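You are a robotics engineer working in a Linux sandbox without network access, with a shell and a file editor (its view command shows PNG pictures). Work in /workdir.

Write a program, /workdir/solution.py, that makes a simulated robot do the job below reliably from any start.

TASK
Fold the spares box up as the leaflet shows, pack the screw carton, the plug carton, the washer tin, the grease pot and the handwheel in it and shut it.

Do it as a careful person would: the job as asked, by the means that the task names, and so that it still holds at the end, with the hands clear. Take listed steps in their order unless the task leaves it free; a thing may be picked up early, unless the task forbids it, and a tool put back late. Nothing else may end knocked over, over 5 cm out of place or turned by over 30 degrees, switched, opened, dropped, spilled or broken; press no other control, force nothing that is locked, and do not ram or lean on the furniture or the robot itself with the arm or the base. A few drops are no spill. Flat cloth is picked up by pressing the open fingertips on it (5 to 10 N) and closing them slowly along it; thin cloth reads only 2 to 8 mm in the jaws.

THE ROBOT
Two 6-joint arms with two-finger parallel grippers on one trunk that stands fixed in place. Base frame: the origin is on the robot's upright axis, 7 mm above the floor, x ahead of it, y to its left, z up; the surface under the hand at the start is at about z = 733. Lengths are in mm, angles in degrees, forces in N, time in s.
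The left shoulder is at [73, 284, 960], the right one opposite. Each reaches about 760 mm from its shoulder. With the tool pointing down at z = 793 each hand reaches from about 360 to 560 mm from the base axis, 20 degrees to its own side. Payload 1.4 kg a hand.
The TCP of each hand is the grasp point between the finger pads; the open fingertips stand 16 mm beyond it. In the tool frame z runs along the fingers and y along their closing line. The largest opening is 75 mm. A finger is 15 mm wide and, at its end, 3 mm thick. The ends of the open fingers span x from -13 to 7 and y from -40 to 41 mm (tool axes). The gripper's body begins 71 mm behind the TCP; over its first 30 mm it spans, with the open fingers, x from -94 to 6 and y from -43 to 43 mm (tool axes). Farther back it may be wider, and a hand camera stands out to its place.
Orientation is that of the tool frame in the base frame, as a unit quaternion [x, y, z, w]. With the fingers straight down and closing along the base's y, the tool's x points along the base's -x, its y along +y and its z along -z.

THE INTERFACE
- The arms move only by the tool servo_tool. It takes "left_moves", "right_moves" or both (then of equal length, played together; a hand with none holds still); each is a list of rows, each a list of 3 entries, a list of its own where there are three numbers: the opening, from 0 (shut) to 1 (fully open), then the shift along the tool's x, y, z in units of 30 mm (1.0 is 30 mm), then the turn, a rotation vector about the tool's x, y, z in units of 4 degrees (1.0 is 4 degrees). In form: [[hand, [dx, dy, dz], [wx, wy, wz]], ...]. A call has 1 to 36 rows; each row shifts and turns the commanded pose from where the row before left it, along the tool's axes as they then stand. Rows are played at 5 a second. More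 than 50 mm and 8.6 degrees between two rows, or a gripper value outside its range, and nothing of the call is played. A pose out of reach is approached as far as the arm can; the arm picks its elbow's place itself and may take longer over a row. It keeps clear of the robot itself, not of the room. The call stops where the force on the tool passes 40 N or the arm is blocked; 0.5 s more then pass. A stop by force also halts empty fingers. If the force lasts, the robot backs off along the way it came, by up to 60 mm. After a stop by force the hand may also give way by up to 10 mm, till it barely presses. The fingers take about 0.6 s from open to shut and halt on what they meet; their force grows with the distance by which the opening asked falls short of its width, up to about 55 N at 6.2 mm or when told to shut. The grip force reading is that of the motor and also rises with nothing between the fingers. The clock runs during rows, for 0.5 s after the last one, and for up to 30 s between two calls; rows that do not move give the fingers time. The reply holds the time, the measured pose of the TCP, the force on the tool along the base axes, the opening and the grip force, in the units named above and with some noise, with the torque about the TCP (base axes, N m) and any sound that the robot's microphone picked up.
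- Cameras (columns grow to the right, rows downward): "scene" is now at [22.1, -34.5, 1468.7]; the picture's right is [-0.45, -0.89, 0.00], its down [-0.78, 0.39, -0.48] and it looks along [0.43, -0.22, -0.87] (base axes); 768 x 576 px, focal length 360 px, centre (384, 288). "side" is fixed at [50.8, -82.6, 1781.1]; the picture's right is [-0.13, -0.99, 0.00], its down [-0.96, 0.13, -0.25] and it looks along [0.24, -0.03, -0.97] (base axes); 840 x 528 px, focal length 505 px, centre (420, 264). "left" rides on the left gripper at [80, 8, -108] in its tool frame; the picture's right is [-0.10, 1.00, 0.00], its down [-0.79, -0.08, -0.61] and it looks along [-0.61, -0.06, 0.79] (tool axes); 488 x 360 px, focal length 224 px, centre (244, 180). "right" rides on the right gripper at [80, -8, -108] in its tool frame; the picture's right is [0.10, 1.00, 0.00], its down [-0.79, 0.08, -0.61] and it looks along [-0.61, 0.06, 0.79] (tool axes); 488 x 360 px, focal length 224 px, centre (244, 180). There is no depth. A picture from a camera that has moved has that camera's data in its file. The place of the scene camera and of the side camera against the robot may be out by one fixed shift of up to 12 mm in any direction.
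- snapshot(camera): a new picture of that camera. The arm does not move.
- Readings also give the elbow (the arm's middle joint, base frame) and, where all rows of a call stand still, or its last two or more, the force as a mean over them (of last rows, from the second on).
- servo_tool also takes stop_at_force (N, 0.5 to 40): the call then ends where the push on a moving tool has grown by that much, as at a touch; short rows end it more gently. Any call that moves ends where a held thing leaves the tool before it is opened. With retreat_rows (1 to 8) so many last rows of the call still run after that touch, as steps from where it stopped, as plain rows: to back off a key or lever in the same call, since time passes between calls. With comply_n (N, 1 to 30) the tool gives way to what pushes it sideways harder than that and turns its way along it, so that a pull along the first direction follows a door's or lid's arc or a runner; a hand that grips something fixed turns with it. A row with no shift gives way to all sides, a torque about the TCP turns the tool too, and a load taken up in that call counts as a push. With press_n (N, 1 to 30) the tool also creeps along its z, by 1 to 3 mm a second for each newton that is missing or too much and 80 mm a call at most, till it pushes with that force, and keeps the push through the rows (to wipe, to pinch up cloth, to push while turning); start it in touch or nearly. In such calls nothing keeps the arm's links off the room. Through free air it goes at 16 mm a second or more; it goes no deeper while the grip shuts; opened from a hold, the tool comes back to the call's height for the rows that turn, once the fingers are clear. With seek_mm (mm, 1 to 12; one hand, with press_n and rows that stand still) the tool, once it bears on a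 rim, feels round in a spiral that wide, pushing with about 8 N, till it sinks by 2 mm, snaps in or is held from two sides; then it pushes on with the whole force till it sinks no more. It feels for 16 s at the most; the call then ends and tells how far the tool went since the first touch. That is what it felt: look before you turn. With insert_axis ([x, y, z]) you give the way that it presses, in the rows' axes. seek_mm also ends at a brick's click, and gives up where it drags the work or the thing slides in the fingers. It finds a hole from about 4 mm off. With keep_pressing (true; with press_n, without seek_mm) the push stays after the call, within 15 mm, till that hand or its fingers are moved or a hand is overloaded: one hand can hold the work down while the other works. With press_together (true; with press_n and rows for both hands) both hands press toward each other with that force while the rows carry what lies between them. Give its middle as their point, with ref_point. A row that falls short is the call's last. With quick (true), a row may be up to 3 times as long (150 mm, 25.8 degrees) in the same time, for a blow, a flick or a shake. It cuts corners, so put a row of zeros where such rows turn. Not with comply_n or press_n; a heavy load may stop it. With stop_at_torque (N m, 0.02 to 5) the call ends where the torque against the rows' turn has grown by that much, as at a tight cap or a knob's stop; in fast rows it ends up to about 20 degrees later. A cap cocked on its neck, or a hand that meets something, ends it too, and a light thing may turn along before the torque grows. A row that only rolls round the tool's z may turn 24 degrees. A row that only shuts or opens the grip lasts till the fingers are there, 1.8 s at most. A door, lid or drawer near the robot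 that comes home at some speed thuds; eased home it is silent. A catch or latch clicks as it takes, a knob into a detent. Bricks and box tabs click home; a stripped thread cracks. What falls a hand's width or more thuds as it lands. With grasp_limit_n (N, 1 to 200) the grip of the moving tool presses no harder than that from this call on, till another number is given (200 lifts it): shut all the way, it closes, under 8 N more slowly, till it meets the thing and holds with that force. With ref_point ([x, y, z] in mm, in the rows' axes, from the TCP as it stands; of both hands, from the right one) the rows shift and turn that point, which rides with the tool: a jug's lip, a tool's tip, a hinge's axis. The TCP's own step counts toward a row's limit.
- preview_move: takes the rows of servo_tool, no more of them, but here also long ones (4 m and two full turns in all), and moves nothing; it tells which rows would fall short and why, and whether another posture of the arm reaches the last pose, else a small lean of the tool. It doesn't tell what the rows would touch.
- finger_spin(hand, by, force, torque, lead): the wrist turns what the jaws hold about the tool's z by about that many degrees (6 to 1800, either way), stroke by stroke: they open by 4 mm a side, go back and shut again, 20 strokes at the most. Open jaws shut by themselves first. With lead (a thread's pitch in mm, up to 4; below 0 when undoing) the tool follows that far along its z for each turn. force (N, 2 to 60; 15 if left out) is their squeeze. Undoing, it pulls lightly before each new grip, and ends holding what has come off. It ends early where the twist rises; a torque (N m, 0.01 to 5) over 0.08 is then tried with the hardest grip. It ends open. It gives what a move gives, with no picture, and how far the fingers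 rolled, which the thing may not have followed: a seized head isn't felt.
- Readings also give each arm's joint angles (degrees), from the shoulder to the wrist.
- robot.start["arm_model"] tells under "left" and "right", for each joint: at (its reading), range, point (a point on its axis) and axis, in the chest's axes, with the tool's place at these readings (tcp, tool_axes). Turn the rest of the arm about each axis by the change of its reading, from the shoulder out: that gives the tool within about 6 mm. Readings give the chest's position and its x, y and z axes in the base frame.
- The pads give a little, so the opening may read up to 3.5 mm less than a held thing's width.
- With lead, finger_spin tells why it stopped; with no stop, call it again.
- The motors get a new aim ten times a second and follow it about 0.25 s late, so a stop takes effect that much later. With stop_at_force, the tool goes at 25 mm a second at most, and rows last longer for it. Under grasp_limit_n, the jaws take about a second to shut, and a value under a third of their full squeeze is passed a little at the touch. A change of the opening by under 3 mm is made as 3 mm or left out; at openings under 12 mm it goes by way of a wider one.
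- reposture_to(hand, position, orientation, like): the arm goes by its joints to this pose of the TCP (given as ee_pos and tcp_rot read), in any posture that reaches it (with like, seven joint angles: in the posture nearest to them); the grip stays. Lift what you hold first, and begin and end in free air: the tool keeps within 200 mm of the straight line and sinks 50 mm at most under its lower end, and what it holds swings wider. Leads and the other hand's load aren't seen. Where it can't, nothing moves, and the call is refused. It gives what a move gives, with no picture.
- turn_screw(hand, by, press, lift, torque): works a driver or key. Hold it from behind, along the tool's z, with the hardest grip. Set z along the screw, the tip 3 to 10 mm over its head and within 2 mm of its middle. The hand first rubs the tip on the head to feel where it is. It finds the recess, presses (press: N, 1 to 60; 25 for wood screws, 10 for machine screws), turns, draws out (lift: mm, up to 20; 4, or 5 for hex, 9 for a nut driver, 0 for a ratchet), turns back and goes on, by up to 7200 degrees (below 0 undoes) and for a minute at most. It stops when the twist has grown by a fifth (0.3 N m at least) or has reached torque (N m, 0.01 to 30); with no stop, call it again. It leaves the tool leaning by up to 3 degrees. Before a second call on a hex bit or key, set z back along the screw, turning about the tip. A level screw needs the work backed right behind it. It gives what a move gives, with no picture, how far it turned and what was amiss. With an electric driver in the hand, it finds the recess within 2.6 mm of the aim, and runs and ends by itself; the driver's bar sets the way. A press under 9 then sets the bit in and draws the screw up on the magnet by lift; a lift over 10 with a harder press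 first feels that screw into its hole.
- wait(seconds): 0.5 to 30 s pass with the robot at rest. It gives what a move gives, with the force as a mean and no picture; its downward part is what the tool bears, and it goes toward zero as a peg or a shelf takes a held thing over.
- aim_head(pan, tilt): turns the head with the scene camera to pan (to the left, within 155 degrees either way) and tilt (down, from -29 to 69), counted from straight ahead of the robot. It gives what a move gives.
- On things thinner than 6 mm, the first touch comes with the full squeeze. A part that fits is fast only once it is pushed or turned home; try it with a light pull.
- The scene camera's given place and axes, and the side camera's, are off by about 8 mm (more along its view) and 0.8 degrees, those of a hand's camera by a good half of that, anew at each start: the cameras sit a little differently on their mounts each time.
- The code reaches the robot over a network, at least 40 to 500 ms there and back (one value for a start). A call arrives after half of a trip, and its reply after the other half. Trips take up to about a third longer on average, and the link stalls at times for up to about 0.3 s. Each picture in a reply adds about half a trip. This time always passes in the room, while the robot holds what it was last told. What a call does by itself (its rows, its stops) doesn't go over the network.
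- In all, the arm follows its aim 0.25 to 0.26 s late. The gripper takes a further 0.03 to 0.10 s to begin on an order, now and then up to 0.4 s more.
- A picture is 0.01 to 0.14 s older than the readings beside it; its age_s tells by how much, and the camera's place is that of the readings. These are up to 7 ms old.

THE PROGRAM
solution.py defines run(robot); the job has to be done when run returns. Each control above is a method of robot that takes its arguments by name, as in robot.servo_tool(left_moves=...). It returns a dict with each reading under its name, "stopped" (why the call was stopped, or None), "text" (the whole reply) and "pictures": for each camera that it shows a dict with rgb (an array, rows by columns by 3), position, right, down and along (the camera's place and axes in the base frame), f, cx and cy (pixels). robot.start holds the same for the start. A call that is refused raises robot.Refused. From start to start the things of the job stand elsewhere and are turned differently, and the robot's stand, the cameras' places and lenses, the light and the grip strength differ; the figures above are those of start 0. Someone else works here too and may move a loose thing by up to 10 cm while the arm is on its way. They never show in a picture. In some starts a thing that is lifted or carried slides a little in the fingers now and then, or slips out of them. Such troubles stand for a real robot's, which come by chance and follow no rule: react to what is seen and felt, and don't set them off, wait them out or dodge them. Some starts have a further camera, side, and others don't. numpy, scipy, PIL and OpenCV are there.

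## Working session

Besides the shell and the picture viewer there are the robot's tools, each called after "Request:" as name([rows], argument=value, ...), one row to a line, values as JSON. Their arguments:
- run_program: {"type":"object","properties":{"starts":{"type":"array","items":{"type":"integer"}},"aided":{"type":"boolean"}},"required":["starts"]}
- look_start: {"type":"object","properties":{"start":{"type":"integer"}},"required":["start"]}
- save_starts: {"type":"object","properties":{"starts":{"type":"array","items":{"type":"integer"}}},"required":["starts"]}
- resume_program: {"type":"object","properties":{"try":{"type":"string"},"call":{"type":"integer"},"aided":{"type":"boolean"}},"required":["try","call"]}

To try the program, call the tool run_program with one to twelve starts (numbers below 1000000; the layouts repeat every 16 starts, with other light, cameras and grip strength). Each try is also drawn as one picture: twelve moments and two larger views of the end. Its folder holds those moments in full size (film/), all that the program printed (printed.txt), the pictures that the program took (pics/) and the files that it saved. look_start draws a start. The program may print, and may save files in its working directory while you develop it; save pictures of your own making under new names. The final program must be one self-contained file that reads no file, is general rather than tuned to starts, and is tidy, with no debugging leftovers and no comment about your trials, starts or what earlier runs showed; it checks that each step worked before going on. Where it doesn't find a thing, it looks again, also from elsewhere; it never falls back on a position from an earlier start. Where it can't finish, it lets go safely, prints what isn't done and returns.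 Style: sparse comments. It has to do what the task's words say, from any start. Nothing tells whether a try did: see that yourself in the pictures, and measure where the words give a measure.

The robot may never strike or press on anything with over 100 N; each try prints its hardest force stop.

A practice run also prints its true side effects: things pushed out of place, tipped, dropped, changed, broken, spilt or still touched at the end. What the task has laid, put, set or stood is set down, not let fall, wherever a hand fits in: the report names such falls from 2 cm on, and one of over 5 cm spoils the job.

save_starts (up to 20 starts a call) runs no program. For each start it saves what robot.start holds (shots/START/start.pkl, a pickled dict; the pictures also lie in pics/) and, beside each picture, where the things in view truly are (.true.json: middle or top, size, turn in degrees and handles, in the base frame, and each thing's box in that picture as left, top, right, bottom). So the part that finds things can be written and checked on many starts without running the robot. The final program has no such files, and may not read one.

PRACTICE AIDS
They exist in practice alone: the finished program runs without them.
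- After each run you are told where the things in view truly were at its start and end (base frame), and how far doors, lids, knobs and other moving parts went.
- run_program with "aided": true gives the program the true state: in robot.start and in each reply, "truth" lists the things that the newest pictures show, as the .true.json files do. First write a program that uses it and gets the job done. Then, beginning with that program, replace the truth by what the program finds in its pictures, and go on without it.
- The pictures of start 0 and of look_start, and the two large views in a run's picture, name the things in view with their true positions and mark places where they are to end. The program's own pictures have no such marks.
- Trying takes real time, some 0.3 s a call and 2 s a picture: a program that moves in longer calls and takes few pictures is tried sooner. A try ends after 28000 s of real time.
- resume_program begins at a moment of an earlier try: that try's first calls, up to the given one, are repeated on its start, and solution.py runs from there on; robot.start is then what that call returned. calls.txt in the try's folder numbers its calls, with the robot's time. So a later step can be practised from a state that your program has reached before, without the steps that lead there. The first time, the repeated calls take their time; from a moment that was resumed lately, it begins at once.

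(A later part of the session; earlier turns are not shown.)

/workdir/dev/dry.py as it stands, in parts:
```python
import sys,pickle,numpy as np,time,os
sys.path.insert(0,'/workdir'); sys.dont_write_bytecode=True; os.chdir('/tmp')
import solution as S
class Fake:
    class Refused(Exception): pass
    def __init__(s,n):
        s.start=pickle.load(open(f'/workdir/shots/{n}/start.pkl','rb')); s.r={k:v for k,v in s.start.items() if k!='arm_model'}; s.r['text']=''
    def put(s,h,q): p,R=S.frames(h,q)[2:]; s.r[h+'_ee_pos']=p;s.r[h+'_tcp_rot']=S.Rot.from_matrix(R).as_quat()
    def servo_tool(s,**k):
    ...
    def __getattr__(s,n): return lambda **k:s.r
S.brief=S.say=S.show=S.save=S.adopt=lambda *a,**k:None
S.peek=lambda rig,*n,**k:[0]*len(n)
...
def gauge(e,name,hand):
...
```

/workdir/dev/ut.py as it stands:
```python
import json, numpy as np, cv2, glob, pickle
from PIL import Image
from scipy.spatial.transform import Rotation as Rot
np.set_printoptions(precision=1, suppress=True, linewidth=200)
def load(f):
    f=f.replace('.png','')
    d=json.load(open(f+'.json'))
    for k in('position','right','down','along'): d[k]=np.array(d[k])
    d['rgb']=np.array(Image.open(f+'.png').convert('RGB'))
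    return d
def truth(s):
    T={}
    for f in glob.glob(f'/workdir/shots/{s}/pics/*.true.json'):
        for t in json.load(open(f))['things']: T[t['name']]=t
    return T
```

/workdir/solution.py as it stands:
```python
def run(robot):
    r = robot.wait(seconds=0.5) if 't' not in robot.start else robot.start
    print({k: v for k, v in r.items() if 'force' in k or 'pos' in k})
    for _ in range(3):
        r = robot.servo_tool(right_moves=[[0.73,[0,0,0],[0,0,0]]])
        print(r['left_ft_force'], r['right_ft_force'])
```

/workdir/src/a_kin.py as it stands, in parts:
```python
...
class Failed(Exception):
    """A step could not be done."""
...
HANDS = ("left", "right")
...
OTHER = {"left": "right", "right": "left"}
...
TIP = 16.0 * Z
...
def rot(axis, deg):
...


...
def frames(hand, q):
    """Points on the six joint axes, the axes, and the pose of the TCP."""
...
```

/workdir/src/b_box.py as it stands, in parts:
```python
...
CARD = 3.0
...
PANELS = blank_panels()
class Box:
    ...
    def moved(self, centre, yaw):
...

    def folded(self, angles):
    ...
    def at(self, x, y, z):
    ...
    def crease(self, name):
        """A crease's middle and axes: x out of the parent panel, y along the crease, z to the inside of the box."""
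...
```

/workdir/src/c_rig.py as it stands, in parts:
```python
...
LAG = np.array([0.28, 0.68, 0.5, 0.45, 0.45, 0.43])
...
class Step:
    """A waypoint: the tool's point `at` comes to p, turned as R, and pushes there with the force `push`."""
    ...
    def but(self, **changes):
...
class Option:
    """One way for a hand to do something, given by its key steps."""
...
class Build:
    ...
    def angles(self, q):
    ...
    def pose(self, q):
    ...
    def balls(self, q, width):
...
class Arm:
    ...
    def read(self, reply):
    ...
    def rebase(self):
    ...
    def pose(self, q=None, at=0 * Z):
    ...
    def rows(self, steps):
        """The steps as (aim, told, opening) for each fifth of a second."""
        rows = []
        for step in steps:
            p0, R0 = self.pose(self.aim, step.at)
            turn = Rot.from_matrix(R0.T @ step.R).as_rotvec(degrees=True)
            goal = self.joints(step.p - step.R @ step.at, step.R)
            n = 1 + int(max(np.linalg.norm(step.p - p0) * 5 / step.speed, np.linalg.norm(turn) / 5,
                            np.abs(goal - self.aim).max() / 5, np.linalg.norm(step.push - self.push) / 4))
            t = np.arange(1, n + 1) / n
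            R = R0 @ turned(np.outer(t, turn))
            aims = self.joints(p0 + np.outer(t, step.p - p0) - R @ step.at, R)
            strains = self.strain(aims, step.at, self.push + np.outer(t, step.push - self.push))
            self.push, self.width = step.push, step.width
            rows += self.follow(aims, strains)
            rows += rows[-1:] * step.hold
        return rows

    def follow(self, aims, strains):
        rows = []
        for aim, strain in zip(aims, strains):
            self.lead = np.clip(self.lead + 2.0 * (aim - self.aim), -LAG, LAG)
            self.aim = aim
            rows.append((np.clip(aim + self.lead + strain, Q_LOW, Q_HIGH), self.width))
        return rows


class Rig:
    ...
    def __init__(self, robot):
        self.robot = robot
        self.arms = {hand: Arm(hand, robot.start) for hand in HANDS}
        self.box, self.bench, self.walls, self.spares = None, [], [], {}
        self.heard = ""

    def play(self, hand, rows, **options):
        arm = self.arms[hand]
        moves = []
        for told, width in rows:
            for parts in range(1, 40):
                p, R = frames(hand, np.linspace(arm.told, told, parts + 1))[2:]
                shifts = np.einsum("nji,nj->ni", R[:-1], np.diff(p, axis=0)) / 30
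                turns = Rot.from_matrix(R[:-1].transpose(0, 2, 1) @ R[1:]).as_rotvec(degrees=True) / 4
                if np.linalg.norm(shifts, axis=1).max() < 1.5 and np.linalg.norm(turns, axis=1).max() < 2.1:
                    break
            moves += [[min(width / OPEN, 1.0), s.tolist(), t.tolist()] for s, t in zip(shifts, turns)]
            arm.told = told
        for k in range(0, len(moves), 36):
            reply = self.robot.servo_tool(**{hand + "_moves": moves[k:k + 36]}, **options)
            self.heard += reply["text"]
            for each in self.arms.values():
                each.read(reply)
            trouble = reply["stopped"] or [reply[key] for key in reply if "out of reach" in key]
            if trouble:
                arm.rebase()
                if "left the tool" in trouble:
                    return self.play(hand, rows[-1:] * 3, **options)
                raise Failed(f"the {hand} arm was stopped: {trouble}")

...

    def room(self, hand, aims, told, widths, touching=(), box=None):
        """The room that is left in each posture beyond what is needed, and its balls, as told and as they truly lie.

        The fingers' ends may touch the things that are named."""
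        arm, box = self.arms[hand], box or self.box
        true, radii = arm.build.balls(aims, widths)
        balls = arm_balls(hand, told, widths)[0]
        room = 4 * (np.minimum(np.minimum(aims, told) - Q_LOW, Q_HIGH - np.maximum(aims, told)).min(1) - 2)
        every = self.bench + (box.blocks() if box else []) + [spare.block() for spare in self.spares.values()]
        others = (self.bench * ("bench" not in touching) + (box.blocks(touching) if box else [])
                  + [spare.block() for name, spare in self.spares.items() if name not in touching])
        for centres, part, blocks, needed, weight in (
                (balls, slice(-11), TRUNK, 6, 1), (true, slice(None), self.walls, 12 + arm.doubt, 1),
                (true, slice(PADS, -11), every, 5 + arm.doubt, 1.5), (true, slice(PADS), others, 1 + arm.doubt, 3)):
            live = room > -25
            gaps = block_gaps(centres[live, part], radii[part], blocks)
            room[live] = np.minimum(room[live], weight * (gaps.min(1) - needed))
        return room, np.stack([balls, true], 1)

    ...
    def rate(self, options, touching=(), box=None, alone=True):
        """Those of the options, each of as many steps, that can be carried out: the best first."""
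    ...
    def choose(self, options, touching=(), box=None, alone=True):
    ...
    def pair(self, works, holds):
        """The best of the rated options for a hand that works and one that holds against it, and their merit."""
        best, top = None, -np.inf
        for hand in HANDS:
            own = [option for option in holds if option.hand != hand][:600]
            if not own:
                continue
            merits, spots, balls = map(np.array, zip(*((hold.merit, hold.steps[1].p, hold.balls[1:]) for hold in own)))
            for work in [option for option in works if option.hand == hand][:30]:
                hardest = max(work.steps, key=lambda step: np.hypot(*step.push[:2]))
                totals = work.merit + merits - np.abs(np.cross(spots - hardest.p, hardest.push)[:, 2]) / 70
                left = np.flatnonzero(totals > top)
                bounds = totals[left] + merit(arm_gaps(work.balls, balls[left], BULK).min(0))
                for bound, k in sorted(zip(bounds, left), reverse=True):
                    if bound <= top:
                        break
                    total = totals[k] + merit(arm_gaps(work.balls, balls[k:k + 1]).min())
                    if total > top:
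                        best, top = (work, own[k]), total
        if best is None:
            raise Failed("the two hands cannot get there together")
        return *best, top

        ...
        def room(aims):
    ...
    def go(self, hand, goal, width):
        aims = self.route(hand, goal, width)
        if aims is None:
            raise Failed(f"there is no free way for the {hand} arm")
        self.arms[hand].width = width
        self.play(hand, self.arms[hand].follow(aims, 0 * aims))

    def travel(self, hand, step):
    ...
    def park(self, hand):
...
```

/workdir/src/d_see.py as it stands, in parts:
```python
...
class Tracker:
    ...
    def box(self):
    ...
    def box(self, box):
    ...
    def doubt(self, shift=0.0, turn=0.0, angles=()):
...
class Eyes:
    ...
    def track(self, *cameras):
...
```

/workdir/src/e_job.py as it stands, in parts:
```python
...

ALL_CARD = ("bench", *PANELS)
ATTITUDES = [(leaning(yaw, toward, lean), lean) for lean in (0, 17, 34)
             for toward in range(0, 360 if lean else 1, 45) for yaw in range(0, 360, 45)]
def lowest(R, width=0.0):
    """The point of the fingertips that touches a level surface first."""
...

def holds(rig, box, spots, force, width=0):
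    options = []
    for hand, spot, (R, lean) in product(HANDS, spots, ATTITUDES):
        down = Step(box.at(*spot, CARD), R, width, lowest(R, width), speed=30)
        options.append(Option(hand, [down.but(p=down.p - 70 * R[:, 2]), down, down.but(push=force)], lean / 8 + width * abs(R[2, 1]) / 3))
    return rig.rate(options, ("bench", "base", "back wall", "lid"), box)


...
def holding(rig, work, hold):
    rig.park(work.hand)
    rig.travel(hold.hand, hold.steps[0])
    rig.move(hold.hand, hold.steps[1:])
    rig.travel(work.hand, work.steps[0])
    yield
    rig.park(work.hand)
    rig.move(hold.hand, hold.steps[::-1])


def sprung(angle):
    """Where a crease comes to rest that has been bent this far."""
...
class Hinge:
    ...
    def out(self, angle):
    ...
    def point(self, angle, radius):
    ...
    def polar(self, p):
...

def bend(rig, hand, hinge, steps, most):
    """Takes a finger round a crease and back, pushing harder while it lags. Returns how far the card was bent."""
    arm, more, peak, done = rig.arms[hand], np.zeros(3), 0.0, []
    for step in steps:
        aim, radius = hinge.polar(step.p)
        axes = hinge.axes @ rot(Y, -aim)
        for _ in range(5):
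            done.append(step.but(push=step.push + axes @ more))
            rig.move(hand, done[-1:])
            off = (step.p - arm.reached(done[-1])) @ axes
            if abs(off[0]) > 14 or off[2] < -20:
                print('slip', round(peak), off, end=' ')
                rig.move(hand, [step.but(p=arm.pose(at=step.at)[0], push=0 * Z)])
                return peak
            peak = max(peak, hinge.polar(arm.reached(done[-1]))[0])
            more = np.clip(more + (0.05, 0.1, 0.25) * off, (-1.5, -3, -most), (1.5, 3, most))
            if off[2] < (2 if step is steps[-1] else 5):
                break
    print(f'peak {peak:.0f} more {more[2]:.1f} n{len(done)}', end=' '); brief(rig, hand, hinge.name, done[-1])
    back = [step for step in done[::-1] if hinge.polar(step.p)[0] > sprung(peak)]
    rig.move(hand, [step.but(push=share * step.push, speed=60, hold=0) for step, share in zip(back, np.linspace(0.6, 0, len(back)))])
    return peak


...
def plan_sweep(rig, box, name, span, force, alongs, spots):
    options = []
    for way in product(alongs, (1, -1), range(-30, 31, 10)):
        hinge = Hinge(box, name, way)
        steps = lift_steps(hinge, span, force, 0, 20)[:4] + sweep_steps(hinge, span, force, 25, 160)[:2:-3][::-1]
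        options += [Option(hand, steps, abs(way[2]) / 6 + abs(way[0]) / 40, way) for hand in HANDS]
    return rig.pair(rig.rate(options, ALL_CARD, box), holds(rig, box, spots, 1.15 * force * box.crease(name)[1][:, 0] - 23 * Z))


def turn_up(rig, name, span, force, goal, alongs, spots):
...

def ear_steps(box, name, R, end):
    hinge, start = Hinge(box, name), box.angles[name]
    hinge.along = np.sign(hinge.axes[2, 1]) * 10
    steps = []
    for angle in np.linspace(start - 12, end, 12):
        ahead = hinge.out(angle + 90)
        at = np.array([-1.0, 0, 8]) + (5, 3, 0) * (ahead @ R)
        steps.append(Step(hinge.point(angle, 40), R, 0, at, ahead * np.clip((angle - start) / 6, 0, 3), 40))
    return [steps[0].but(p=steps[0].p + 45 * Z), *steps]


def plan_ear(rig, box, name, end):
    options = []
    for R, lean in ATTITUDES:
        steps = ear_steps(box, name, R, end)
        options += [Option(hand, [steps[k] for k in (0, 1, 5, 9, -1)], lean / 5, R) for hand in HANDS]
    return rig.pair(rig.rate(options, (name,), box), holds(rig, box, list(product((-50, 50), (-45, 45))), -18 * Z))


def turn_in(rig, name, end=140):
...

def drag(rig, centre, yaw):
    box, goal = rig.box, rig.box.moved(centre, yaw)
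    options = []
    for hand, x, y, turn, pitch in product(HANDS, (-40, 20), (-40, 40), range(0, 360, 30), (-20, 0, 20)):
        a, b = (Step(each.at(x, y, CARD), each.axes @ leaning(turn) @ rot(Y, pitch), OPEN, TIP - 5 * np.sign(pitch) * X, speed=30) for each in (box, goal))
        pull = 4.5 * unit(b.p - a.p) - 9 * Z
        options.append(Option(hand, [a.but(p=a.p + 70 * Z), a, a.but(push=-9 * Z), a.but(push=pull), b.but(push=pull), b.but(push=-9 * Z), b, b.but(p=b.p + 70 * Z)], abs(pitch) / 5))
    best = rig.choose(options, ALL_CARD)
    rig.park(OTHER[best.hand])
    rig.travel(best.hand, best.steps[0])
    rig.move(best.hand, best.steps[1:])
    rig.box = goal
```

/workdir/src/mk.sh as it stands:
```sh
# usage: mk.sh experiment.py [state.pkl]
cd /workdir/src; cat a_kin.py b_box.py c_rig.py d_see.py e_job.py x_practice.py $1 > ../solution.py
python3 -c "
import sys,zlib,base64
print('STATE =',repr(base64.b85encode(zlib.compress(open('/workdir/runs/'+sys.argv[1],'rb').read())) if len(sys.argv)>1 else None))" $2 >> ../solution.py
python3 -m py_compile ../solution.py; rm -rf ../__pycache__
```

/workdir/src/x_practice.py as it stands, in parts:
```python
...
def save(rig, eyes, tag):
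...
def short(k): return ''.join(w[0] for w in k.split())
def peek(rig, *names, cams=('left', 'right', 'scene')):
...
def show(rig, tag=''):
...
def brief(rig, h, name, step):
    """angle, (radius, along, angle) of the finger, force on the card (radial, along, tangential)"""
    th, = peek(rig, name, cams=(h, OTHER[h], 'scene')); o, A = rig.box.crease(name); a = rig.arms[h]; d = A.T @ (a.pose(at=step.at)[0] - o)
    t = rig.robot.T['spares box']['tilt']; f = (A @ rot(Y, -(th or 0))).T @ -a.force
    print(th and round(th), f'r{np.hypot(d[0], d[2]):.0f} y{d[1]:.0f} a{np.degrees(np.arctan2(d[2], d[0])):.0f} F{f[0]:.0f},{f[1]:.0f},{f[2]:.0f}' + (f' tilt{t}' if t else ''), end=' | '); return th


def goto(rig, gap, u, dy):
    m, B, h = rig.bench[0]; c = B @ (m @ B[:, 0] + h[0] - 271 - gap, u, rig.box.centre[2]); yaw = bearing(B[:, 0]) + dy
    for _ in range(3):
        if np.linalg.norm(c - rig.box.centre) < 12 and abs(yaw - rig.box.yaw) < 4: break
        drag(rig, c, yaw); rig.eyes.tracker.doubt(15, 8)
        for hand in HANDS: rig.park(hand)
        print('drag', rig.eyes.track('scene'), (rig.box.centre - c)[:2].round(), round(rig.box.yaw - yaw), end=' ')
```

```bash
cd /workdir/src; python3 - <<'E'
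import re
s=open('c_rig.py').read()
s=s.replace('''"""The steps as (aim, told, opening) for each fifth of a second."""''','''"""The joint angles to be told, the opening and the push, for each fifth of a second."""''')
s=s.replace('''            strains = self.strain(aims, step.at, self.push + np.outer(t, step.push - self.push))
            self.push, self.width = step.push, step.width
            rows += self.follow(aims, strains)
''','''            rows += self.follow(aims, step.width, step.at, self.push + np.outer(t, step.push - self.push))
''')
s=s.replace('''    def follow(self, aims, strains):
        rows = []
        for aim, strain in zip(aims, strains):
            self.lead = np.clip(self.lead + 2.0 * (aim - self.aim), -LAG, LAG)
            self.aim = aim
            rows.append((np.clip(aim + self.lead + strain, Q_LOW, Q_HIGH), self.width))
        return rows
''','''    def follow(self, aims, width, at=TIP, pushes=0 * Z):
        rows, pushes = [], np.broadcast_to(pushes, (len(aims), 3))
        for aim, push, strain in zip(aims, pushes, self.strain(aims, at, pushes)):
            self.lead = np.clip(self.lead + 2.0 * (aim - self.aim), -LAG, LAG)
            self.aim, self.push, self.width = aim, push, width
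            rows.append((np.clip(aim + self.lead + strain, Q_LOW, Q_HIGH), width, push))
        return rows
''')
a=s.index('    def play(self'); b=s.index('    def room(self')
s=s[:a]+'''    def play(self, rows, **options):
        moves = {hand: [] for hand in rows}
        for row in zip(*rows.values()):
            for parts in range(1, 40):
                p, R = (np.array(part) for part in zip(*(frames(hand, np.linspace(self.arms[hand].told, told, parts + 1))[2:]
                                                         for hand, (told, _, _) in zip(rows, row))))
                shifts = np.einsum("hnji,hnj->hni", R[:, :-1], np.diff(p, axis=1)) / 30
                turns = np.array([Rot.from_matrix(each[:-1].transpose(0, 2, 1) @ each[1:]).as_rotvec(degrees=True) for each in R]) / 4
                if np.linalg.norm(shifts, axis=2).max() < 1.5 and np.linalg.norm(turns, axis=2).max() < 2.1:
                    break
            for hand, (told, width, _), *own in zip(rows, row, shifts.tolist(), turns.tolist()):
                moves[hand] += [[min(width / OPEN, 1.0), shift, turn] for shift, turn in zip(*own)]
                self.arms[hand].told = told
        for k in range(0, max(map(len, moves.values())), 36):
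            reply = self.robot.servo_tool(**{hand + "_moves": own[k:k + 36] for hand, own in moves.items()}, **options)
            self.heard += reply["text"]
            for arm in self.arms.values():
                arm.read(reply)
            trouble = reply["stopped"] or [reply[key] for key in reply if "out of reach" in key]
            if trouble:
                for hand in rows:
                    self.arms[hand].rebase()
                if "left the tool" in trouble:
                    return self.play({hand: own[-1:] * 3 for hand, own in rows.items()}, **options)
                raise Failed(f"the arms were stopped: {trouble}")

    def move(self, hand, steps, grip=None):
        """A hand that holds the box down meanwhile leans against this one's push."""
        rows = {hand: self.arms[hand].rows(steps)}
        if self.hold and steps:
            holder, step = self.arms[self.hold.hand], self.hold.steps[-1]
            pushes = step.push - np.array([push for _, _, push in rows[hand]]) * (0.6, 0.6, 0)
            rows[holder.name] = holder.follow(np.tile(holder.aim, (len(pushes), 1)), step.width, step.at, pushes)
        self.play(rows, **({"grasp_limit_n": grip} if grip else {}))

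'''+s[b:]
s=s.replace('''        self.heard = ""
''','''        self.hold, self.heard = None, ""
''',1)
s=s.replace('''        self.arms[hand].width = width
        self.play(hand, self.arms[hand].follow(aims, 0 * aims))''','''        self.play({hand: self.arms[hand].follow(aims, width)})''')
open('c_rig.py','w').write(s)
E
cat ../dev/P.py; cat ../dev/w1.py; grep -n "left the tool" -r ../runs/*/printed.txt | head -3
```

```text
import sys,pickle,time,os
sys.dont_write_bytecode=True
for _f in ('a_kin','b_box','c_rig','d_see','e_job'): exec(compile(open(f'/workdir/src/{_f}.py').read(),f'/workdir/src/{_f}.py','exec'))
np.set_printoptions(precision=1,suppress=True,linewidth=200)
from ut import truth
def scene(n):
    """rig for a layout, in the true frame"""
    class R: start=pickle.load(open(f'/workdir/shots/{n}/start.pkl','rb'))
    rig=Rig(R); T=truth(n); b=T['spares box']; z=b['foot_top_z'][0]; rig.box=Box([*b['centre'][:2],z],b['yaw'])
    v=View('scene',R.start['pictures']['scene']); rig.bench,rig.walls=find_room(v,v.lens(np.zeros(7)),z)
    m,A,h=rig.walls[2]; B=rig.bench[0][1]
    u=(np.array(T['leaflet']['centre'])@B)[1] if 'leaflet' in T else (rig.bench[0][0]@B)[1]-rig.bench[0][2][1]+570
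    rig.walls[2]=(m+B[:,1]*(u-m@B[:,1]),A,h)
    for a in rig.arms.values(): a.doubt=0
    for k,s in spares().items():
        if k in T: s.foot,s.yaw=np.r_[T[k]['centre'][:2],z],T[k]['yaw']; rig.spares[k]=s
    rig.B=B; rig.byaw=bearing(B[:,0]); rig.wall=(rig.bench[0][0]@B)[0]+rig.bench[0][2][0]; rig.end=(rig.bench[0][0]@B)[1]-rig.bench[0][2][1]; rig.leaf=u-210
    return rig
from P import *
r=scene(int(sys.argv[1])); r.spares={}; name=sys.argv[2]+' side'
spots=list(product((-50,-15,15,50),(-55,-25,0,25,55))); t0=time.time()
for dy in (-15,0,15,30):
  for gap in (25,70,115):
    print('dy',dy,'gap',gap,end=': ')
    for u in (-220,-150,-80,-10):
        b=Box(r.B@(r.wall-121-150-gap,u,0)+Z*741,r.byaw+dy)
        try: w,h,m=plan_sweep(r,b,name,49,6.5,(-40,-20,0,20,40),spots); print(f'{m:4.0f}{w.hand[0]}{w.way[0]:4}{w.way[2]:4} h%4.0f%4.0f'%tuple((h.steps[1].p-b.centre)@b.axes)[:2],end=' | ')
        except Failed: print(' '*23,end=' | ')
    print()
print(time.time()-t0)
../runs/024_start12/printed.txt:12:ERR Failed('the left arm was stopped: stopped in row 13 (left hand): the held thing left the tool; the commanded pose is now the measured one') ['main:572', 'turn_up:548', 'go:537', 'move:325', 'play:322']
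```

```bash
cd /workdir/src; python3 - <<'E'
s=open('e_job.py').read()
s=s.replace('''    rig.travel(work.hand, work.steps[0])
    yield
    rig.park(work.hand)
''','''    rig.travel(work.hand, work.steps[0])
    rig.hold = hold
    yield
    rig.hold = None
    rig.park(work.hand)
''')
s=s.replace('''def holds(rig, box, spots, force, width=0):
    options = []
    for hand, spot, (R, lean) in product(HANDS, spots, ATTITUDES):
        down = Step(box.at(*spot, CARD), R, width, lowest(R, width), speed=30)
        options.append(Option(hand, [down.but(p=down.p - 70 * R[:, 2]), down, down.but(push=force)], lean / 8 + width * abs(R[2, 1]) / 3))
    return rig.rate(options, ("bench", "base", "back wall", "lid"), box)
''','''def holds(rig, box, spots, force, against=0 * Z):
    options = []
    for hand, spot, (R, lean) in product(HANDS, spots, ATTITUDES):
        down = Step(box.at(*spot, CARD), R, 0, lowest(R), speed=30)
        options.append(Option(hand, [down.but(p=down.p - 70 * R[:, 2]), down, down.but(push=against - force * Z), down.but(push=-force * Z)], lean / 8))
    return rig.rate(options, ["bench"] + [name for name in PANELS if box.pose(name)[1][2, 2] > 0.98], box)
''')
s=s.replace("rig.move(hold.hand, hold.steps[1:])","rig.move(hold.hand, hold.steps[1::2])").replace("rig.move(hold.hand, hold.steps[::-1])","rig.move(hold.hand, hold.steps[1::-1])")
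s=s.replace("holds(rig, box, spots, 1.15 * force * box.crease(name)[1][:, 0] - 23 * Z)","holds(rig, box, spots, 19, 1.4 * force * box.crease(name)[1][:, 0])")
s=s.replace("holds(rig, box, list(product((-50, 50), (-45, 45))), -18 * Z)","holds(rig, box, list(product((-55, 55), (-165, -55, 55))), 16)")
s+='''

def carries(box, goal):
    options = []
    for name, along, flip, pitch in product(("left side", "right side"), (-50, 0, 50), (1, -1), range(-30, 31, 15)):
        angle = box.angles[name]
        if angle > 70:
            a, b = (hinge.step(hinge.point(angle, 24) + hinge.out(angle + 90) * CARD / 2, angle - 90, 0, speed=35)
                    for hinge in (Hinge(each, name, (along, flip, pitch)) for each in (box, goal)))
            steps = [a.but(p=a.p + 55 * Z, width=36), a.but(width=36), a.but(hold=6), b.but(hold=2), b.but(width=36, hold=3), b.but(p=b.p + 55 * Z, width=36)]
            options += [Option(hand, steps, abs(pitch) / 6 + abs(along) / 30) for hand in HANDS]
    return options


def carry(rig, centre, yaw):
    goal = rig.box.moved(centre, yaw)
    best = rig.choose(carries(rig.box, goal), ALL_CARD)
    rig.park(OTHER[best.hand])
    rig.travel(best.hand, best.steps[0])
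    rig.move(best.hand, best.steps[1:], 25)
    rig.box = goal
'''
open('e_job.py','w').write(s)
s=open('c_rig.py').read()
s=s.replace("hold.balls[1:])","hold.balls[1:3])")
open('c_rig.py','w').write(s)
s=open('x_practice.py').read()
s=s.replace("        drag(rig, c, yaw); rig","        (carry if max(rig.box.angles.values()) > 70 else drag)(rig, c, yaw); rig")
s=s.replace('''F{f[0]:.0f},{f[1]:.0f},{f[2]:.0f}' +''','''F{f[0]:.0f},{f[1]:.0f},{f[2]:.0f} H{np.linalg.norm(rig.arms[OTHER[h]].force):.0f}' +''')
open('x_practice.py','w').write(s)
E
cat > x7.py <<'E'


def main(rig, eyes):
    spots=list(product((-50,-25,0,25,50),(-55,-25,0,25,55)))
    turn_up(rig,'right side',49,6.5,87,(-40,-20,0,20,40),spots); save(rig,eyes,'rs')
    goto(rig,30,-215,15); save(rig,eyes,'drag')
    turn_up(rig,'left side',49,6.5,87,(-40,-20,0,20,40),spots)
    save(rig,eyes,'sides')
    for name in ('left front ear','right front ear','right back ear','left back ear'):
        turn_in(rig,name); save(rig,eyes,short(name))
E
sh mk.sh x7.py 039_start12/drag.pkl; python3 ../dev/dry.py
```

```text
 right side left (0, -1, -30) -23 [-50. -25.   3.]: peak 20 more 0.5 n4 rest 25 || peak 151 more 2.0 n10 rest 88 || drag 50 [0. 0.] 0 
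 left side right (20, 1, -20) -27 [25. 25.  3.]: peak 20 more 0.4 n4 rest 25 || peak 152 more 0.6 n10 rest 88 || left front ear right [ 0.   2.9 -9.6] -10: peak 140 more 2.0 n11 right front ear left [ 4.  -4.  -8.3] -17: peak 139 more 1.3 n11 right back ear left [  0.   0. -10.] -6: peak 139 more 1.7 n11 left back ear left [  0.   0. -10.] -14: peak 139 more 1.4 n11 dry ok 9
```

Request:
resume_program(try="039_start12", call=71, aided=true)

```text
start 12: the program ran to its end; ended at 575 s after 267 calls; force stops 0; side effects: none; picture: runs/041_start12/film.png
truly, at the start (base frame, mm): spares box middle [340.0, 34.0, 742.0], turned 44.0 degrees; screw carton middle [490.0, -228.0, 752.0], turned -105.0 degrees; spares box inside top [339.0, 35.0, 744.0], turned 44.0 degrees; plug carton middle [673.0, -34.0, 752.0], turned -43.0 degrees; washer tin middle [559.0, -162.0, 751.0], turned 178.0 degrees; grease pot middle [594.0, -225.0, 753.0], turned -139.0 degrees; handwheel middle [603.0, 69.0, 753.0], turned 52.0 degrees; spares box back wall middle [259.0, 117.0, 742.0], turned to -0.0 degrees (shut 90.0, open 0.0); spares box left front ear middle [332.0, -138.0, 742.0], turned to -0.0 degrees (shut 90.0, open 0.0); spares box right side middle [430.0, 122.0, 742.0], turned to 0.0 degrees (shut 90.0, open 0.0); spares box right back ear middle [349.0, 205.0, 742.0], turned to 0.0 degrees (shut 90.0, open 0.0); leaflet middle [459.0, 287.0, 888.0], turned -51.0 degrees; spares box left side middle [250.0, -54.0, 742.0], turned to 0.0 degrees (shut 90.0, open 0.0); spares box left back ear middle [169.0, 29.0, 742.0], turned to 0.0 degrees (shut 90.0, open 0.0); spares box front wall middle [421.0, -49.0, 742.0], turned to -0.0 degrees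 (shut 90.0, open 0.0); spares box lid middle [181.0, 196.0, 742.0], turned to 0.0 degrees (shut 90.0, open 0.0)
truly, at the end (base frame, mm): spares box middle [359.0, 31.0, 742.0], turned 52.0 degrees; screw carton middle [490.0, -228.0, 752.0], turned -105.0 degrees; spares box inside top [357.0, 32.0, 744.0], turned 52.0 degrees; plug carton middle [673.0, -34.0, 752.0], turned -43.0 degrees; washer tin middle [559.0, -162.0, 751.0], turned 178.0 degrees; grease pot middle [594.0, -225.0, 753.0], turned -139.0 degrees; handwheel middle [642.0, 34.0, 753.0], turned 51.0 degrees; spares box left front ear middle [383.0, -94.0, 775.0], turned to 73.4 degrees (shut 90.0, open 0.0); spares box inner wall middle [493.0, -76.0, 742.0], turned to 0.2 degrees (shut 90.0, open 0.0); spares box wall top middle [471.0, -59.0, 742.0], turned to -0.2 degrees (shut 90.0, open 0.0); spares box front wall middle [450.0, -42.0, 742.0], turned to 0.0 degrees (shut 90.0, open 0.0); spares box left side middle [291.0, -55.0, 766.0], turned to 71.2 degrees (shut 90.0, open 0.0); spares box right front ear middle [488.0, 51.0, 780.0], turned to 88.0 degrees (shut 90.0, open 0.0); spares box right lid wing middle [250.0, 265.0, 742.0], turned to 0.0 degrees (shut 90.0, open 0.0); leaflet middle [461.0, 287.0, 888.0], turned -50.0 degrees; spares box right back ear middle [342.0, 196.0, 759.0], turned to -4.7 degrees (shut 90.0, open 0.0)
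truly, parts that move: spares box back wall turns from 90 (shut) to 0 (open) degrees: -0 at the start, -0.7 to 2.1 on the way, -0 at the end; spares box left front ear turns from 90 (shut) to 0 (open) degrees: -0 at the start, -19.3 to 140.2 on the way, 73.4 at the end; spares box right side turns from 90 (shut) to 0 (open) degrees: 0 at the start, 0 to 143.7 on the way, 48 at the end; spares box right back ear turns from 90 (shut) to 0 (open) degrees: 0 at the start, -20.2 to 0 on the way, -4.7 at the end; spares box left side turns from 90 (shut) to 0 (open) degrees: 0 at the start, 0 to 143.3 on the way, 71.2 at the end; spares box left back ear turns from 90 (shut) to 0 (open) degrees: 0 at the start, -6.4 to 154.8 on the way, 82.7 at the end; spares box front wall turns from 90 (shut) to 0 (open) degrees: -0 at the start, -9.5 to 0.1 on the way, 0 at the end; spares box lid turns from 90 (shut) to 0 (open) degrees: 0 at the start, 0 to 0.1 on the way, -0 at the end

 right side left (0, -1, -30) -23 [-50. -25.   3.]: peak 20 more 2.3 n4 21 r42 y3 a24 F-17,-2,7 H26 | rest 5 || peak 46 more -0.6 n8 49 r42 y3 a49 F-9,1,6 H25 | rest 24 || peak 143 more 2.1 n14 144 r33 y4 a146 F-6,-5,16 H23 | rest 84 || SHOW  ([341.0, 10.0], 46.0, 0) [355.    5.3 740.3] 46.3 rs=83/84 rfe=-7/-7 rbe=-7/-7
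<rs@65>
drag 99 [-4. -2.] -1 <drag@71>

 left side right (40, 1, -20) -29 [25. -0.  3.]: peak 21 more 1.6 n5 21 r43 y43 a25 F-15,-2,8 H27 | rest 5 || peak 44 more -0.4 n8 47 r44 y42 a47 F-7,-3,6 H24 | rest 22 || peak 143 more 3.1 n14 143 r34 y42 a145 F-4,-0,15 H22 | rest 84 || SHOW  ([355.0, 28.0], 53.0, 0) [368.4  21.9 740.3] 53.3 ls=83/84 lfe=-6/-6 rs=83/83 rfe=-7/-7 rbe=-7/-7
<sides@137>
left front ear right [ 0.   2.9 -9.6] -10: peak 140 more -2.3 n11 140 r39 y-10 a139 F1,-1,3 H21 | SHOW  ([354.0, 28.0], 53.0, 0) [368.   21.7 740. ] 53.3 ls=76/77 lfe=74/74 lbe=-6/-5 rs=83/83 rfe=-7/-7 rbe=-7/-7
<lfe@167>
right front ear left [ 2.1 -2.1 -9.6] -15: slip 98 [ -3.2   4.9 -21.8] SHOW  ([351.0, 26.0], 54.0, 0) [363.9  20.9 740.1] 54.4 ls=76/76 lfe=74/74 lbe=-6/-6 rs=67/67 rfe=88/88 rbe=-6/-6
<rfe@210>
right back ear left [  0.   0. -10.] -6: peak 140 more -2.6 n11 -5 r40 y-9 a138 F-3,-0,-1 H18 | SHOW  ([350.0, 25.0], 55.0, 0) [363.4  19.9 740.3] 54.7 ls=76/76 lfe=73/73 lbe=-6/-6 rs=48/48 rfe=88/88 rbe=-5/-4
<rbe@240>
left back ear left [-2.1 -2.1 -9.6] -22: slip 88 [  1.4  -2.2 -23.7] SHOW  ([359.0, 31.0], 52.0, 0) [371.3  25.3 740.3] 51.5 ls=71/71 lfe=73/73 lbe=83/83 rs=48/48 rfe=88/88 rbe=-5/-5
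<lbe@267>
```

```bash
cd /workdir/src; python3 - <<'E'
s=open('e_job.py').read()
s=s.replace('''            if abs(off[0]) > 14 or''','''            TRACE(rig, hand, hinge, done[-1], off, more)
            if abs(off[0]) > 14 or''')
s=s.replace('ALL_CARD = ','TRACE = lambda *a: None\nALL_CARD = ',1)
open('e_job.py','w').write(s)
s=open('x_practice.py').read()
s+='''

def tracing(*names):
    global TRACE
    def TRACE(rig, h, hinge, step, off, more):
        th = peek(rig, *names, cams=(h, OTHER[h], 'scene')); aim = hinge.polar(step.p)[0]; f = (hinge.axes @ rot(Y, -aim)).T @ -rig.arms[h].force
        print(f'\\n{aim:.0f}:', *[t and round(t) for t in th], 'off%.0f,%.0f,%.0f' % tuple(off), f'm{more[2]:.1f}', 'F%.0f,%.0f,%.0f' % tuple(f), end='')
'''
open('x_practice.py','w').write(s)
E
cat > x7.py <<'E'


def main(rig, eyes):
    tracing('right front ear','right side')
    turn_in(rig,'right front ear')
    tracing('left front ear','left side')
    turn_in(rig,'left front ear')
E
sh mk.sh x7.py 041_start12/sides.pkl; sed -n '205,210p' ../runs/041_start12/calls.txt; wc -l ../runs/041_start12/calls.txt
```

```text
205 374.4 s wait
206 374.6 s snapshot
207 377.8 s servo_tool
208 382.0 s servo_tool
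209 385.1 s servo_tool
210 389.2 s servo_tool
338 ../runs/041_start12/calls.txt
```

Request:
resume_program(try="041_start12", call=208, aided=true)

```text
start 12: the program ran to its end; ended at 500 s after 103 calls; force stops 0; side effects: none; picture: runs/042_start12/film.png
truly, at the start (base frame, mm): spares box middle [340.0, 34.0, 742.0], turned 44.0 degrees; screw carton middle [490.0, -228.0, 752.0], turned -105.0 degrees; spares box inside top [339.0, 35.0, 744.0], turned 44.0 degrees; plug carton middle [673.0, -34.0, 752.0], turned -43.0 degrees; washer tin middle [559.0, -162.0, 751.0], turned 178.0 degrees; grease pot middle [594.0, -225.0, 753.0], turned -139.0 degrees; handwheel middle [603.0, 69.0, 753.0], turned 52.0 degrees; spares box back wall middle [259.0, 117.0, 742.0], turned to -0.0 degrees (shut 90.0, open 0.0); spares box left front ear middle [332.0, -138.0, 742.0], turned to -0.0 degrees (shut 90.0, open 0.0); spares box right side middle [430.0, 122.0, 742.0], turned to 0.0 degrees (shut 90.0, open 0.0); spares box right back ear middle [349.0, 205.0, 742.0], turned to 0.0 degrees (shut 90.0, open 0.0); leaflet middle [459.0, 287.0, 888.0], turned -51.0 degrees; spares box left side middle [250.0, -54.0, 742.0], turned to 0.0 degrees (shut 90.0, open 0.0); spares box left back ear middle [169.0, 29.0, 742.0], turned to 0.0 degrees (shut 90.0, open 0.0); spares box front wall middle [421.0, -49.0, 742.0], turned to -0.0 degrees (shut 90.0, open 0.0); spares box lid middle [181.0, 196.0, 742.0], turned to 0.0 degrees (shut 90.0, open 0.0)
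truly, at the end (base frame, mm): spares box middle [350.0, 26.0, 742.0], turned 55.0 degrees; screw carton middle [490.0, -228.0, 752.0], turned -105.0 degrees; spares box inside top [348.0, 27.0, 744.0], turned 55.0 degrees; plug carton middle [673.0, -34.0, 752.0], turned -43.0 degrees; washer tin middle [559.0, -162.0, 751.0], turned 178.0 degrees; grease pot middle [594.0, -225.0, 753.0], turned -139.0 degrees; handwheel middle [642.0, 34.0, 753.0], turned 51.0 degrees; spares box right back ear middle [321.0, 186.0, 764.0], turned to -6.6 degrees (shut 90.0, open 0.0); spares box back wall middle [255.0, 93.0, 742.0], turned to 0.0 degrees (shut 90.0, open 0.0); spares box right side middle [414.0, 117.0, 765.0], turned to 66.8 degrees (shut 90.0, open 0.0); spares box right front ear middle [470.0, 44.0, 776.0], turned to 90.2 degrees (shut 90.0, open 0.0); spares box lid middle [164.0, 157.0, 742.0], turned to -0.1 degrees (shut 90.0, open 0.0); spares box left back ear middle [193.0, 4.0, 766.0], turned to -6.4 degrees (shut 90.0, open 0.0); spares box right lid wing middle [229.0, 254.0, 742.0], turned to 0.0 degrees (shut 90.0, open 0.0); spares box left side middle [289.0, -60.0, 767.0], turned to 80.4 degrees (shut 90.0, open 0.0); leaflet middle [460.0, 287.0, 888.0], turned -50.0 degrees
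truly, parts that move: spares box back wall turns from 90 (shut) to 0 (open) degrees: -0 at the start, -0.1 to 1.7 on the way, 0 at the end; spares box left front ear turns from 90 (shut) to 0 (open) degrees: -0 at the start, -19.3 to 146.9 on the way, 78.9 at the end; spares box right side turns from 90 (shut) to 0 (open) degrees: 0 at the start, 0 to 143.7 on the way, 66.8 at the end; spares box right back ear turns from 90 (shut) to 0 (open) degrees: 0 at the start, -20.2 to 0 on the way, -6.6 at the end; spares box left side turns from 90 (shut) to 0 (open) degrees: 0 at the start, 0 to 143.3 on the way, 80.4 at the end; spares box left back ear turns from 90 (shut) to 0 (open) degrees: 0 at the start, -6.4 to 0 on the way, -6.4 at the end; spares box front wall turns from 90 (shut) to 0 (open) degrees: -0 at the start, -7.6 to 0.1 on the way, 0 at the end; spares box lid turns from 90 (shut) to 0 (open) degrees: 0 at the start, -0.1 to 0.1 on the way, -0.1 at the end
right front ear left [ 2.1 -2.1 -9.6] -15: 
-4: 0 83 off2,-2,1 m0.0 F6,-1,1
10: 16 96 off2,2,-9 m0.3 F-1,0,1
25: 16 97 off1,3,0 m-2.0 F1,1,2
39: 18 99 off2,1,6 m-2.0 F-4,-1,6
39: 20 102 off0,1,3 m-0.5 F-4,1,6
54: 28 103 off2,0,6 m0.4 F-3,-0,9
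54: 29 104 off3,0,3 m1.8 F-1,-0,8
68: 43 100 off4,-3,5 m2.6 F1,-1,7
82: 94 93 off5,-2,-10 m3.9 F2,-2,6
97: 94 93 off5,-1,-1 m1.4 F2,-2,8
111: 94 93 off7,-2,7 m1.2 F4,0,8
111: 94 93 off8,-2,7 m2.9 F3,-0,7
111: 94 93 off8,-3,7 m4.5 F3,0,10
111: 94 93 off8,-3,7 m6.0 F5,0,13
111: 94 93 off8,-3,7 m6.0 F3,-1,8
126: 94 92 off12,-3,14 m6.0 F5,1,14
126: 94 92 off12,-3,14 m6.0 F5,-1,13
126: 94 92 off12,-3,14 m6.0 F5,-1,13
126: 94 92 off12,-3,14 m6.0 F5,-1,13
126: 94 92 off12,-3,14 m6.0 F4,-0,11
140: 168 65 off-13,7,-38 m6.0 F0,-1,1slip 100 [-12.8   7.4 -38.3] SHOW  ([350.0, 26.0], 55.0, 0) [363.8  20.3 740.2] 54.8 ls=83/84 lfe=-6/-7 rs=67/67 rfe=90/90 rbe=-7/-7
left front ear right [  0.   0. -10.] -10: 
-4: 2 83 off-2,-0,1 m0.0 F1,1,2
10: 17 93 off-4,0,-8 m0.2 F2,-0,3
25: 20 93 off-3,0,1 m-1.8 F1,2,2
39: 34 93 off-1,-1,2 m-1.6 F0,1,2
54: 54 90 off1,-0,-0 m-1.2 F4,1,3
68: 68 90 off2,0,-0 m-1.3 F1,-0,1
82: 84 90 off3,-1,1 m-1.3 F-3,0,3
97: 104 90 off5,-2,-1 m-1.1 F-0,-1,4
111: 123 89 off5,-1,-2 m-1.5 F-2,-2,4
126: 133 88 off3,-1,0 m-2.0 F-1,-1,3
140: 147 83 off2,0,-2 m-1.9 F0,-0,3peak 143 more -2.4 n11 147 r38 y-10 a141 F1,-0,3 H21 | SHOW  ([350.0, 26.0], 55.0, 0) [363.6  19.7 740.2] 54.6 ls=80/81 lfe=79/79 rs=67/67 rfe=90/90 rbe=-7/-7
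```

```bash
cd /workdir/src; cat > x7.py <<'E'


def main(rig, eyes):
    name='left side'
    work, hold, _ = plan_sweep(rig, rig.box.folded({name:0}), name, 49, 6.5, (0,20,40), list(product((0,25,50),(-25,0,25))))
    work.steps[0].p=work.steps[0].p+40*Z
    with holding(rig, work, hold):
        h=work.hand; hinge=Hinge(rig.box,name,work.way)
        def at(a,up=0,push=0):
            s=hinge.step(hinge.point(a,36)+up*Z,0,0,finger=-1,speed=25,push=push*hinge.out(a+90),hold=2); return s
        rig.move(h,[at(115,50),at(115)])
        for a,f in ((90,0),(85,1),(80,1.5),(75,2),(70,2.5),(62,3),(55,3)):
            rig.move(h,[at(a,0,-f)]); t=peek(rig,name,cams=(h,'scene')); F=rig.arms[h].force@hinge.out(a+90)
            rig.move(h,[at(115)]); print(t,round(F,1),peek(rig,name,cams=(h,'scene')),end=' | ')
        rig.move(h,[at(115,40),at(20,70),at(20,70).but(p=hinge.point(30,60)),at(55)])
        for a,f in ((80,3),(90,5),(100,7),(115,9),(130,11)):
            rig.move(h,[at(70),at(a,0,f)]); t=peek(rig,name,cams=(h,'scene')); F=rig.arms[h].force@hinge.out(a+90)
            rig.move(h,[at(70),at(45)]); print(t,round(F,1),peek(rig,name,cams=(h,'scene')),end=' | ')
E
sh mk.sh x7.py 041_start12/sides.pkl; python3 ../dev/dry.py | tail -c 100
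```

```text
[0] | [0] 1.1 [0] | [0] 0.8 [0] | [0] 0.7 [0] | [0] 0.5 [0] | [0] 0.2 [0] | [0] -0.1 [0] | dry ok 1
```

Request:
resume_program(try="041_start12", call=208, aided=true)

```text
start 12: the program ran to its end; ended at 488 s after 56 calls; force stops 0; side effects: none; picture: runs/043_start12/film.png
truly, at the start (base frame, mm): spares box middle [340.0, 34.0, 742.0], turned 44.0 degrees; screw carton middle [490.0, -228.0, 752.0], turned -105.0 degrees; spares box inside top [339.0, 35.0, 744.0], turned 44.0 degrees; plug carton middle [673.0, -34.0, 752.0], turned -43.0 degrees; washer tin middle [559.0, -162.0, 751.0], turned 178.0 degrees; grease pot middle [594.0, -225.0, 753.0], turned -139.0 degrees; handwheel middle [603.0, 69.0, 753.0], turned 52.0 degrees; spares box back wall middle [259.0, 117.0, 742.0], turned to -0.0 degrees (shut 90.0, open 0.0); spares box left front ear middle [332.0, -138.0, 742.0], turned to -0.0 degrees (shut 90.0, open 0.0); spares box right side middle [430.0, 122.0, 742.0], turned to 0.0 degrees (shut 90.0, open 0.0); spares box right back ear middle [349.0, 205.0, 742.0], turned to 0.0 degrees (shut 90.0, open 0.0); leaflet middle [459.0, 287.0, 888.0], turned -51.0 degrees; spares box left side middle [250.0, -54.0, 742.0], turned to 0.0 degrees (shut 90.0, open 0.0); spares box left back ear middle [169.0, 29.0, 742.0], turned to 0.0 degrees (shut 90.0, open 0.0); spares box front wall middle [421.0, -49.0, 742.0], turned to -0.0 degrees (shut 90.0, open 0.0); spares box lid middle [181.0, 196.0, 742.0], turned to 0.0 degrees (shut 90.0, open 0.0)
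truly, at the end (base frame, mm): spares box middle [356.0, 26.0, 742.0], turned 53.0 degrees; screw carton middle [490.0, -228.0, 752.0], turned -105.0 degrees; spares box inside top [355.0, 27.0, 744.0], turned 53.0 degrees; plug carton middle [673.0, -34.0, 752.0], turned -43.0 degrees; washer tin middle [559.0, -162.0, 751.0], turned 178.0 degrees; grease pot middle [594.0, -225.0, 753.0], turned -139.0 degrees; handwheel middle [603.0, 69.0, 753.0], turned 52.0 degrees; spares box right side middle [419.0, 109.0, 767.0], turned to 82.8 degrees (shut 90.0, open 0.0); spares box right back ear middle [329.0, 181.0, 766.0], turned to -7.3 degrees (shut 90.0, open 0.0); spares box back wall middle [263.0, 95.0, 742.0], turned to 0.0 degrees (shut 90.0, open 0.0); spares box right front ear middle [515.0, 42.0, 766.0], turned to -7.3 degrees (shut 90.0, open 0.0); spares box front wall middle [450.0, -44.0, 742.0], turned to 0.0 degrees (shut 90.0, open 0.0); spares box left side middle [289.0, -64.0, 764.0], turned to 63.8 degrees (shut 90.0, open 0.0); spares box wall top middle [472.0, -61.0, 742.0], turned to -0.0 degrees (shut 90.0, open 0.0); spares box left back ear middle [196.0, 4.0, 763.0], turned to -4.0 degrees (shut 90.0, open 0.0); leaflet middle [459.0, 287.0, 888.0], turned -51.0 degrees
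truly, parts that move: spares box back wall turns from 90 (shut) to 0 (open) degrees: -0 at the start, -0 to -0 on the way, 0 at the end; spares box left front ear turns from 90 (shut) to 0 (open) degrees: -0 at the start, -6.4 to -0 on the way, -4 at the end; spares box right side turns from 90 (shut) to 0 (open) degrees: 0 at the start, 0 to 82.8 on the way, 82.8 at the end; spares box right back ear turns from 90 (shut) to 0 (open) degrees: 0 at the start, -7.3 to 0 on the way, -7.3 at the end; spares box left side turns from 90 (shut) to 0 (open) degrees: 0 at the start, 0 to 113.1 on the way, 63.8 at the end; spares box left back ear turns from 90 (shut) to 0 (open) degrees: 0 at the start, -6.4 to 0 on the way, -4 at the end; spares box front wall turns from 90 (shut) to 0 (open) degrees: -0 at the start, -0 to -0 on the way, 0 at the end; spares box lid turns from 90 (shut) to 0 (open) degrees: 0 at the start, 0 to 0 on the way, 0 at the end
[80.0] 2.2 [79.9] | [68.8] 3.1 [68.8] | [60.8] 2.3 [66.6] | [54.6] 3.0 [66.6] | [50.3] 3.3 [66.7] | [42.8] 3.4 [65.5] | [40.7] 3.4 [63.8] | [95.2] -3.3 [80.6] | [113.1] -4.9 [80.6] | [80.7] -3.4 [48.3] | [63.8] -3.0 [49.6] | [63.8] -2.6 [48.1] |
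```

```bash
cd /workdir/src; python3 - <<'E'
s=open('e_job.py').read()
a=s.index('def ear_steps'); b=s.index('def drag')
s=s[:a]+'''def poke(p, R, way, depth, **more):
    """The shut fingers reach so deep beside an upright panel and touch it, their end at the height of p."""
    corners = SHUT_END + np.multiply.outer((0, depth / -R[2, 2]), SHUT_TAPER)
    return Step(p - way * ((corners - TIP) @ R.T @ way).max(), R, 0, **more)


def ear_steps(box, name, R, end):
    """The shut fingers take an ear round, drawing a little toward its crease so that it clears the base."""
    side = PANELS[name][0]
    hinge, start = Hinge(box.folded({side: 87}), name), box.angles[name]
    hinge.along = np.sign(hinge.axes[2, 1]) * -9
    steps = [poke(hinge.point(angle, 47 - angle / 8), R, hinge.out(angle + 90), 30, speed=40,
                  push=hinge.out(angle + 90) * (angle - start) / 100) for angle in np.linspace(start, end, 12)]
    beside = steps[0].but(p=steps[0].p - hinge.out(start + 90) * (12 + 0.8 * max(87 - box.angles[side], 0)))
    return [beside.but(p=beside.p + 55 * Z), beside, *steps]


def righting_steps(box, name, R):
    """The shut fingers push a side upright again next to its ear."""
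    hinge = Hinge(box.folded({PANELS[name][0]: 90}), name)
    touch = poke(hinge.point(0, -20), R, hinge.out(90), 22, speed=35)
    beside = touch.but(p=touch.p - 28 * hinge.out(90))
    return [beside.but(p=beside.p + 50 * Z), beside, touch.but(push=3 * hinge.out(90), hold=2), beside, beside.but(p=beside.p + 50 * Z)]


def plan_ear(rig, box, name, end):
    options = []
    for R, lean in ATTITUDES:
        steps = ear_steps(box, name, R, end)
        high = np.mean([(SHUT_TAPER @ R.T @ step.push).max() > 0 for step in steps[3:]])
        keys = [steps[k] for k in (0, 1, 6, 10, -1)] + righting_steps(box, name, R)[1:3]
        options += [Option(hand, keys, lean / 8 + 6 * high, R) for hand in HANDS]
    return rig.pair(rig.rate(options, (name, PANELS[name][0]), box), holds(rig, box, list(product((-55, 55), (-165, -55, 55))), 16))


def turn_in(rig, name, end=148):
    work, hold, _ = plan_ear(rig, rig.box, name, end)
    print('\\n', name, work.hand, work.way[:, 2] @ rig.box.axes * 10, round(_), end=': ')
    with holding(rig, work, hold):
        rig.eyes.tracker.doubt(3, 1)
        rig.eyes.track("scene", work.hand)
        steps = ear_steps(rig.box, name, work.way, end); hinge = Hinge(rig.box.folded({PANELS[name][0]: 87}), name); hinge.name = name
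        rig.move(work.hand, steps[:3])
        rest = sprung(bend(rig, work.hand, hinge, steps[3:], 4, 0.7))
        back = ear_steps(rig.box.folded({name: rest - 15}), name, work.way, end)[1::-1]
        rig.move(work.hand, back)
        print(peek(rig, PANELS[name][0]), end=' ')
        rig.move(work.hand, righting_steps(rig.box, name, work.way))
        rig.eyes.gauge(name, work.hand)
    show(rig)


'''+s[b:]
s=s.replace('ALL_CARD = ','''SHUT_END = np.array([(x, y, 16.0) for x in (6, -7) for y in (2.7, -2.7)])
SHUT_TAPER = np.array([(x, y, -1.0) for x in (0.01, -0.66) for y in (0.19, -0.19)])
ALL_CARD = ''',1)
s=s.replace("def bend(rig, hand, hinge, steps, most):","def bend(rig, hand, hinge, steps, most, inward=0.0):")
s=s.replace("push=step.push + axes @ more))","push=step.push + axes @ (more - X * inward * max(more[2], 0))))")
s=s.replace("(-1.5, -3, -most), (1.5, 3, most))","(-1.5, -3, -most), (1.5 * (not inward), 3, most))")
open('e_job.py','w').write(s)
E
cat > x7.py <<'E'


def main(rig, eyes):
    for name in ('right front ear','left front ear','right back ear','left back ear'):
        tracing(name,PANELS[name][0])
        turn_in(rig,name)
    save(rig,eyes,'ears')
E
sh mk.sh x7.py 041_start12/sides.pkl; sed -i 's/^S.brief=S.say=/S.tracing=S.brief=S.say=/' ../dev/dry.py; python3 ../dev/dry.py
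```

```text
 right front ear left [-0.8 -5.5 -8.3] -32: peak 110 more 1.7 n11 [0] 
 left front ear right [ 2.3  1.7 -9.6] -16: peak 127 more 1.8 n11 [0] 
 right back ear left [-0.4 -2.9 -9.6] -21: peak 122 more 1.3 n11 [0] 
 left back ear left [-1.7  2.3 -9.6] -50: peak 110 more 2.1 n11 [0] dry ok 4
```

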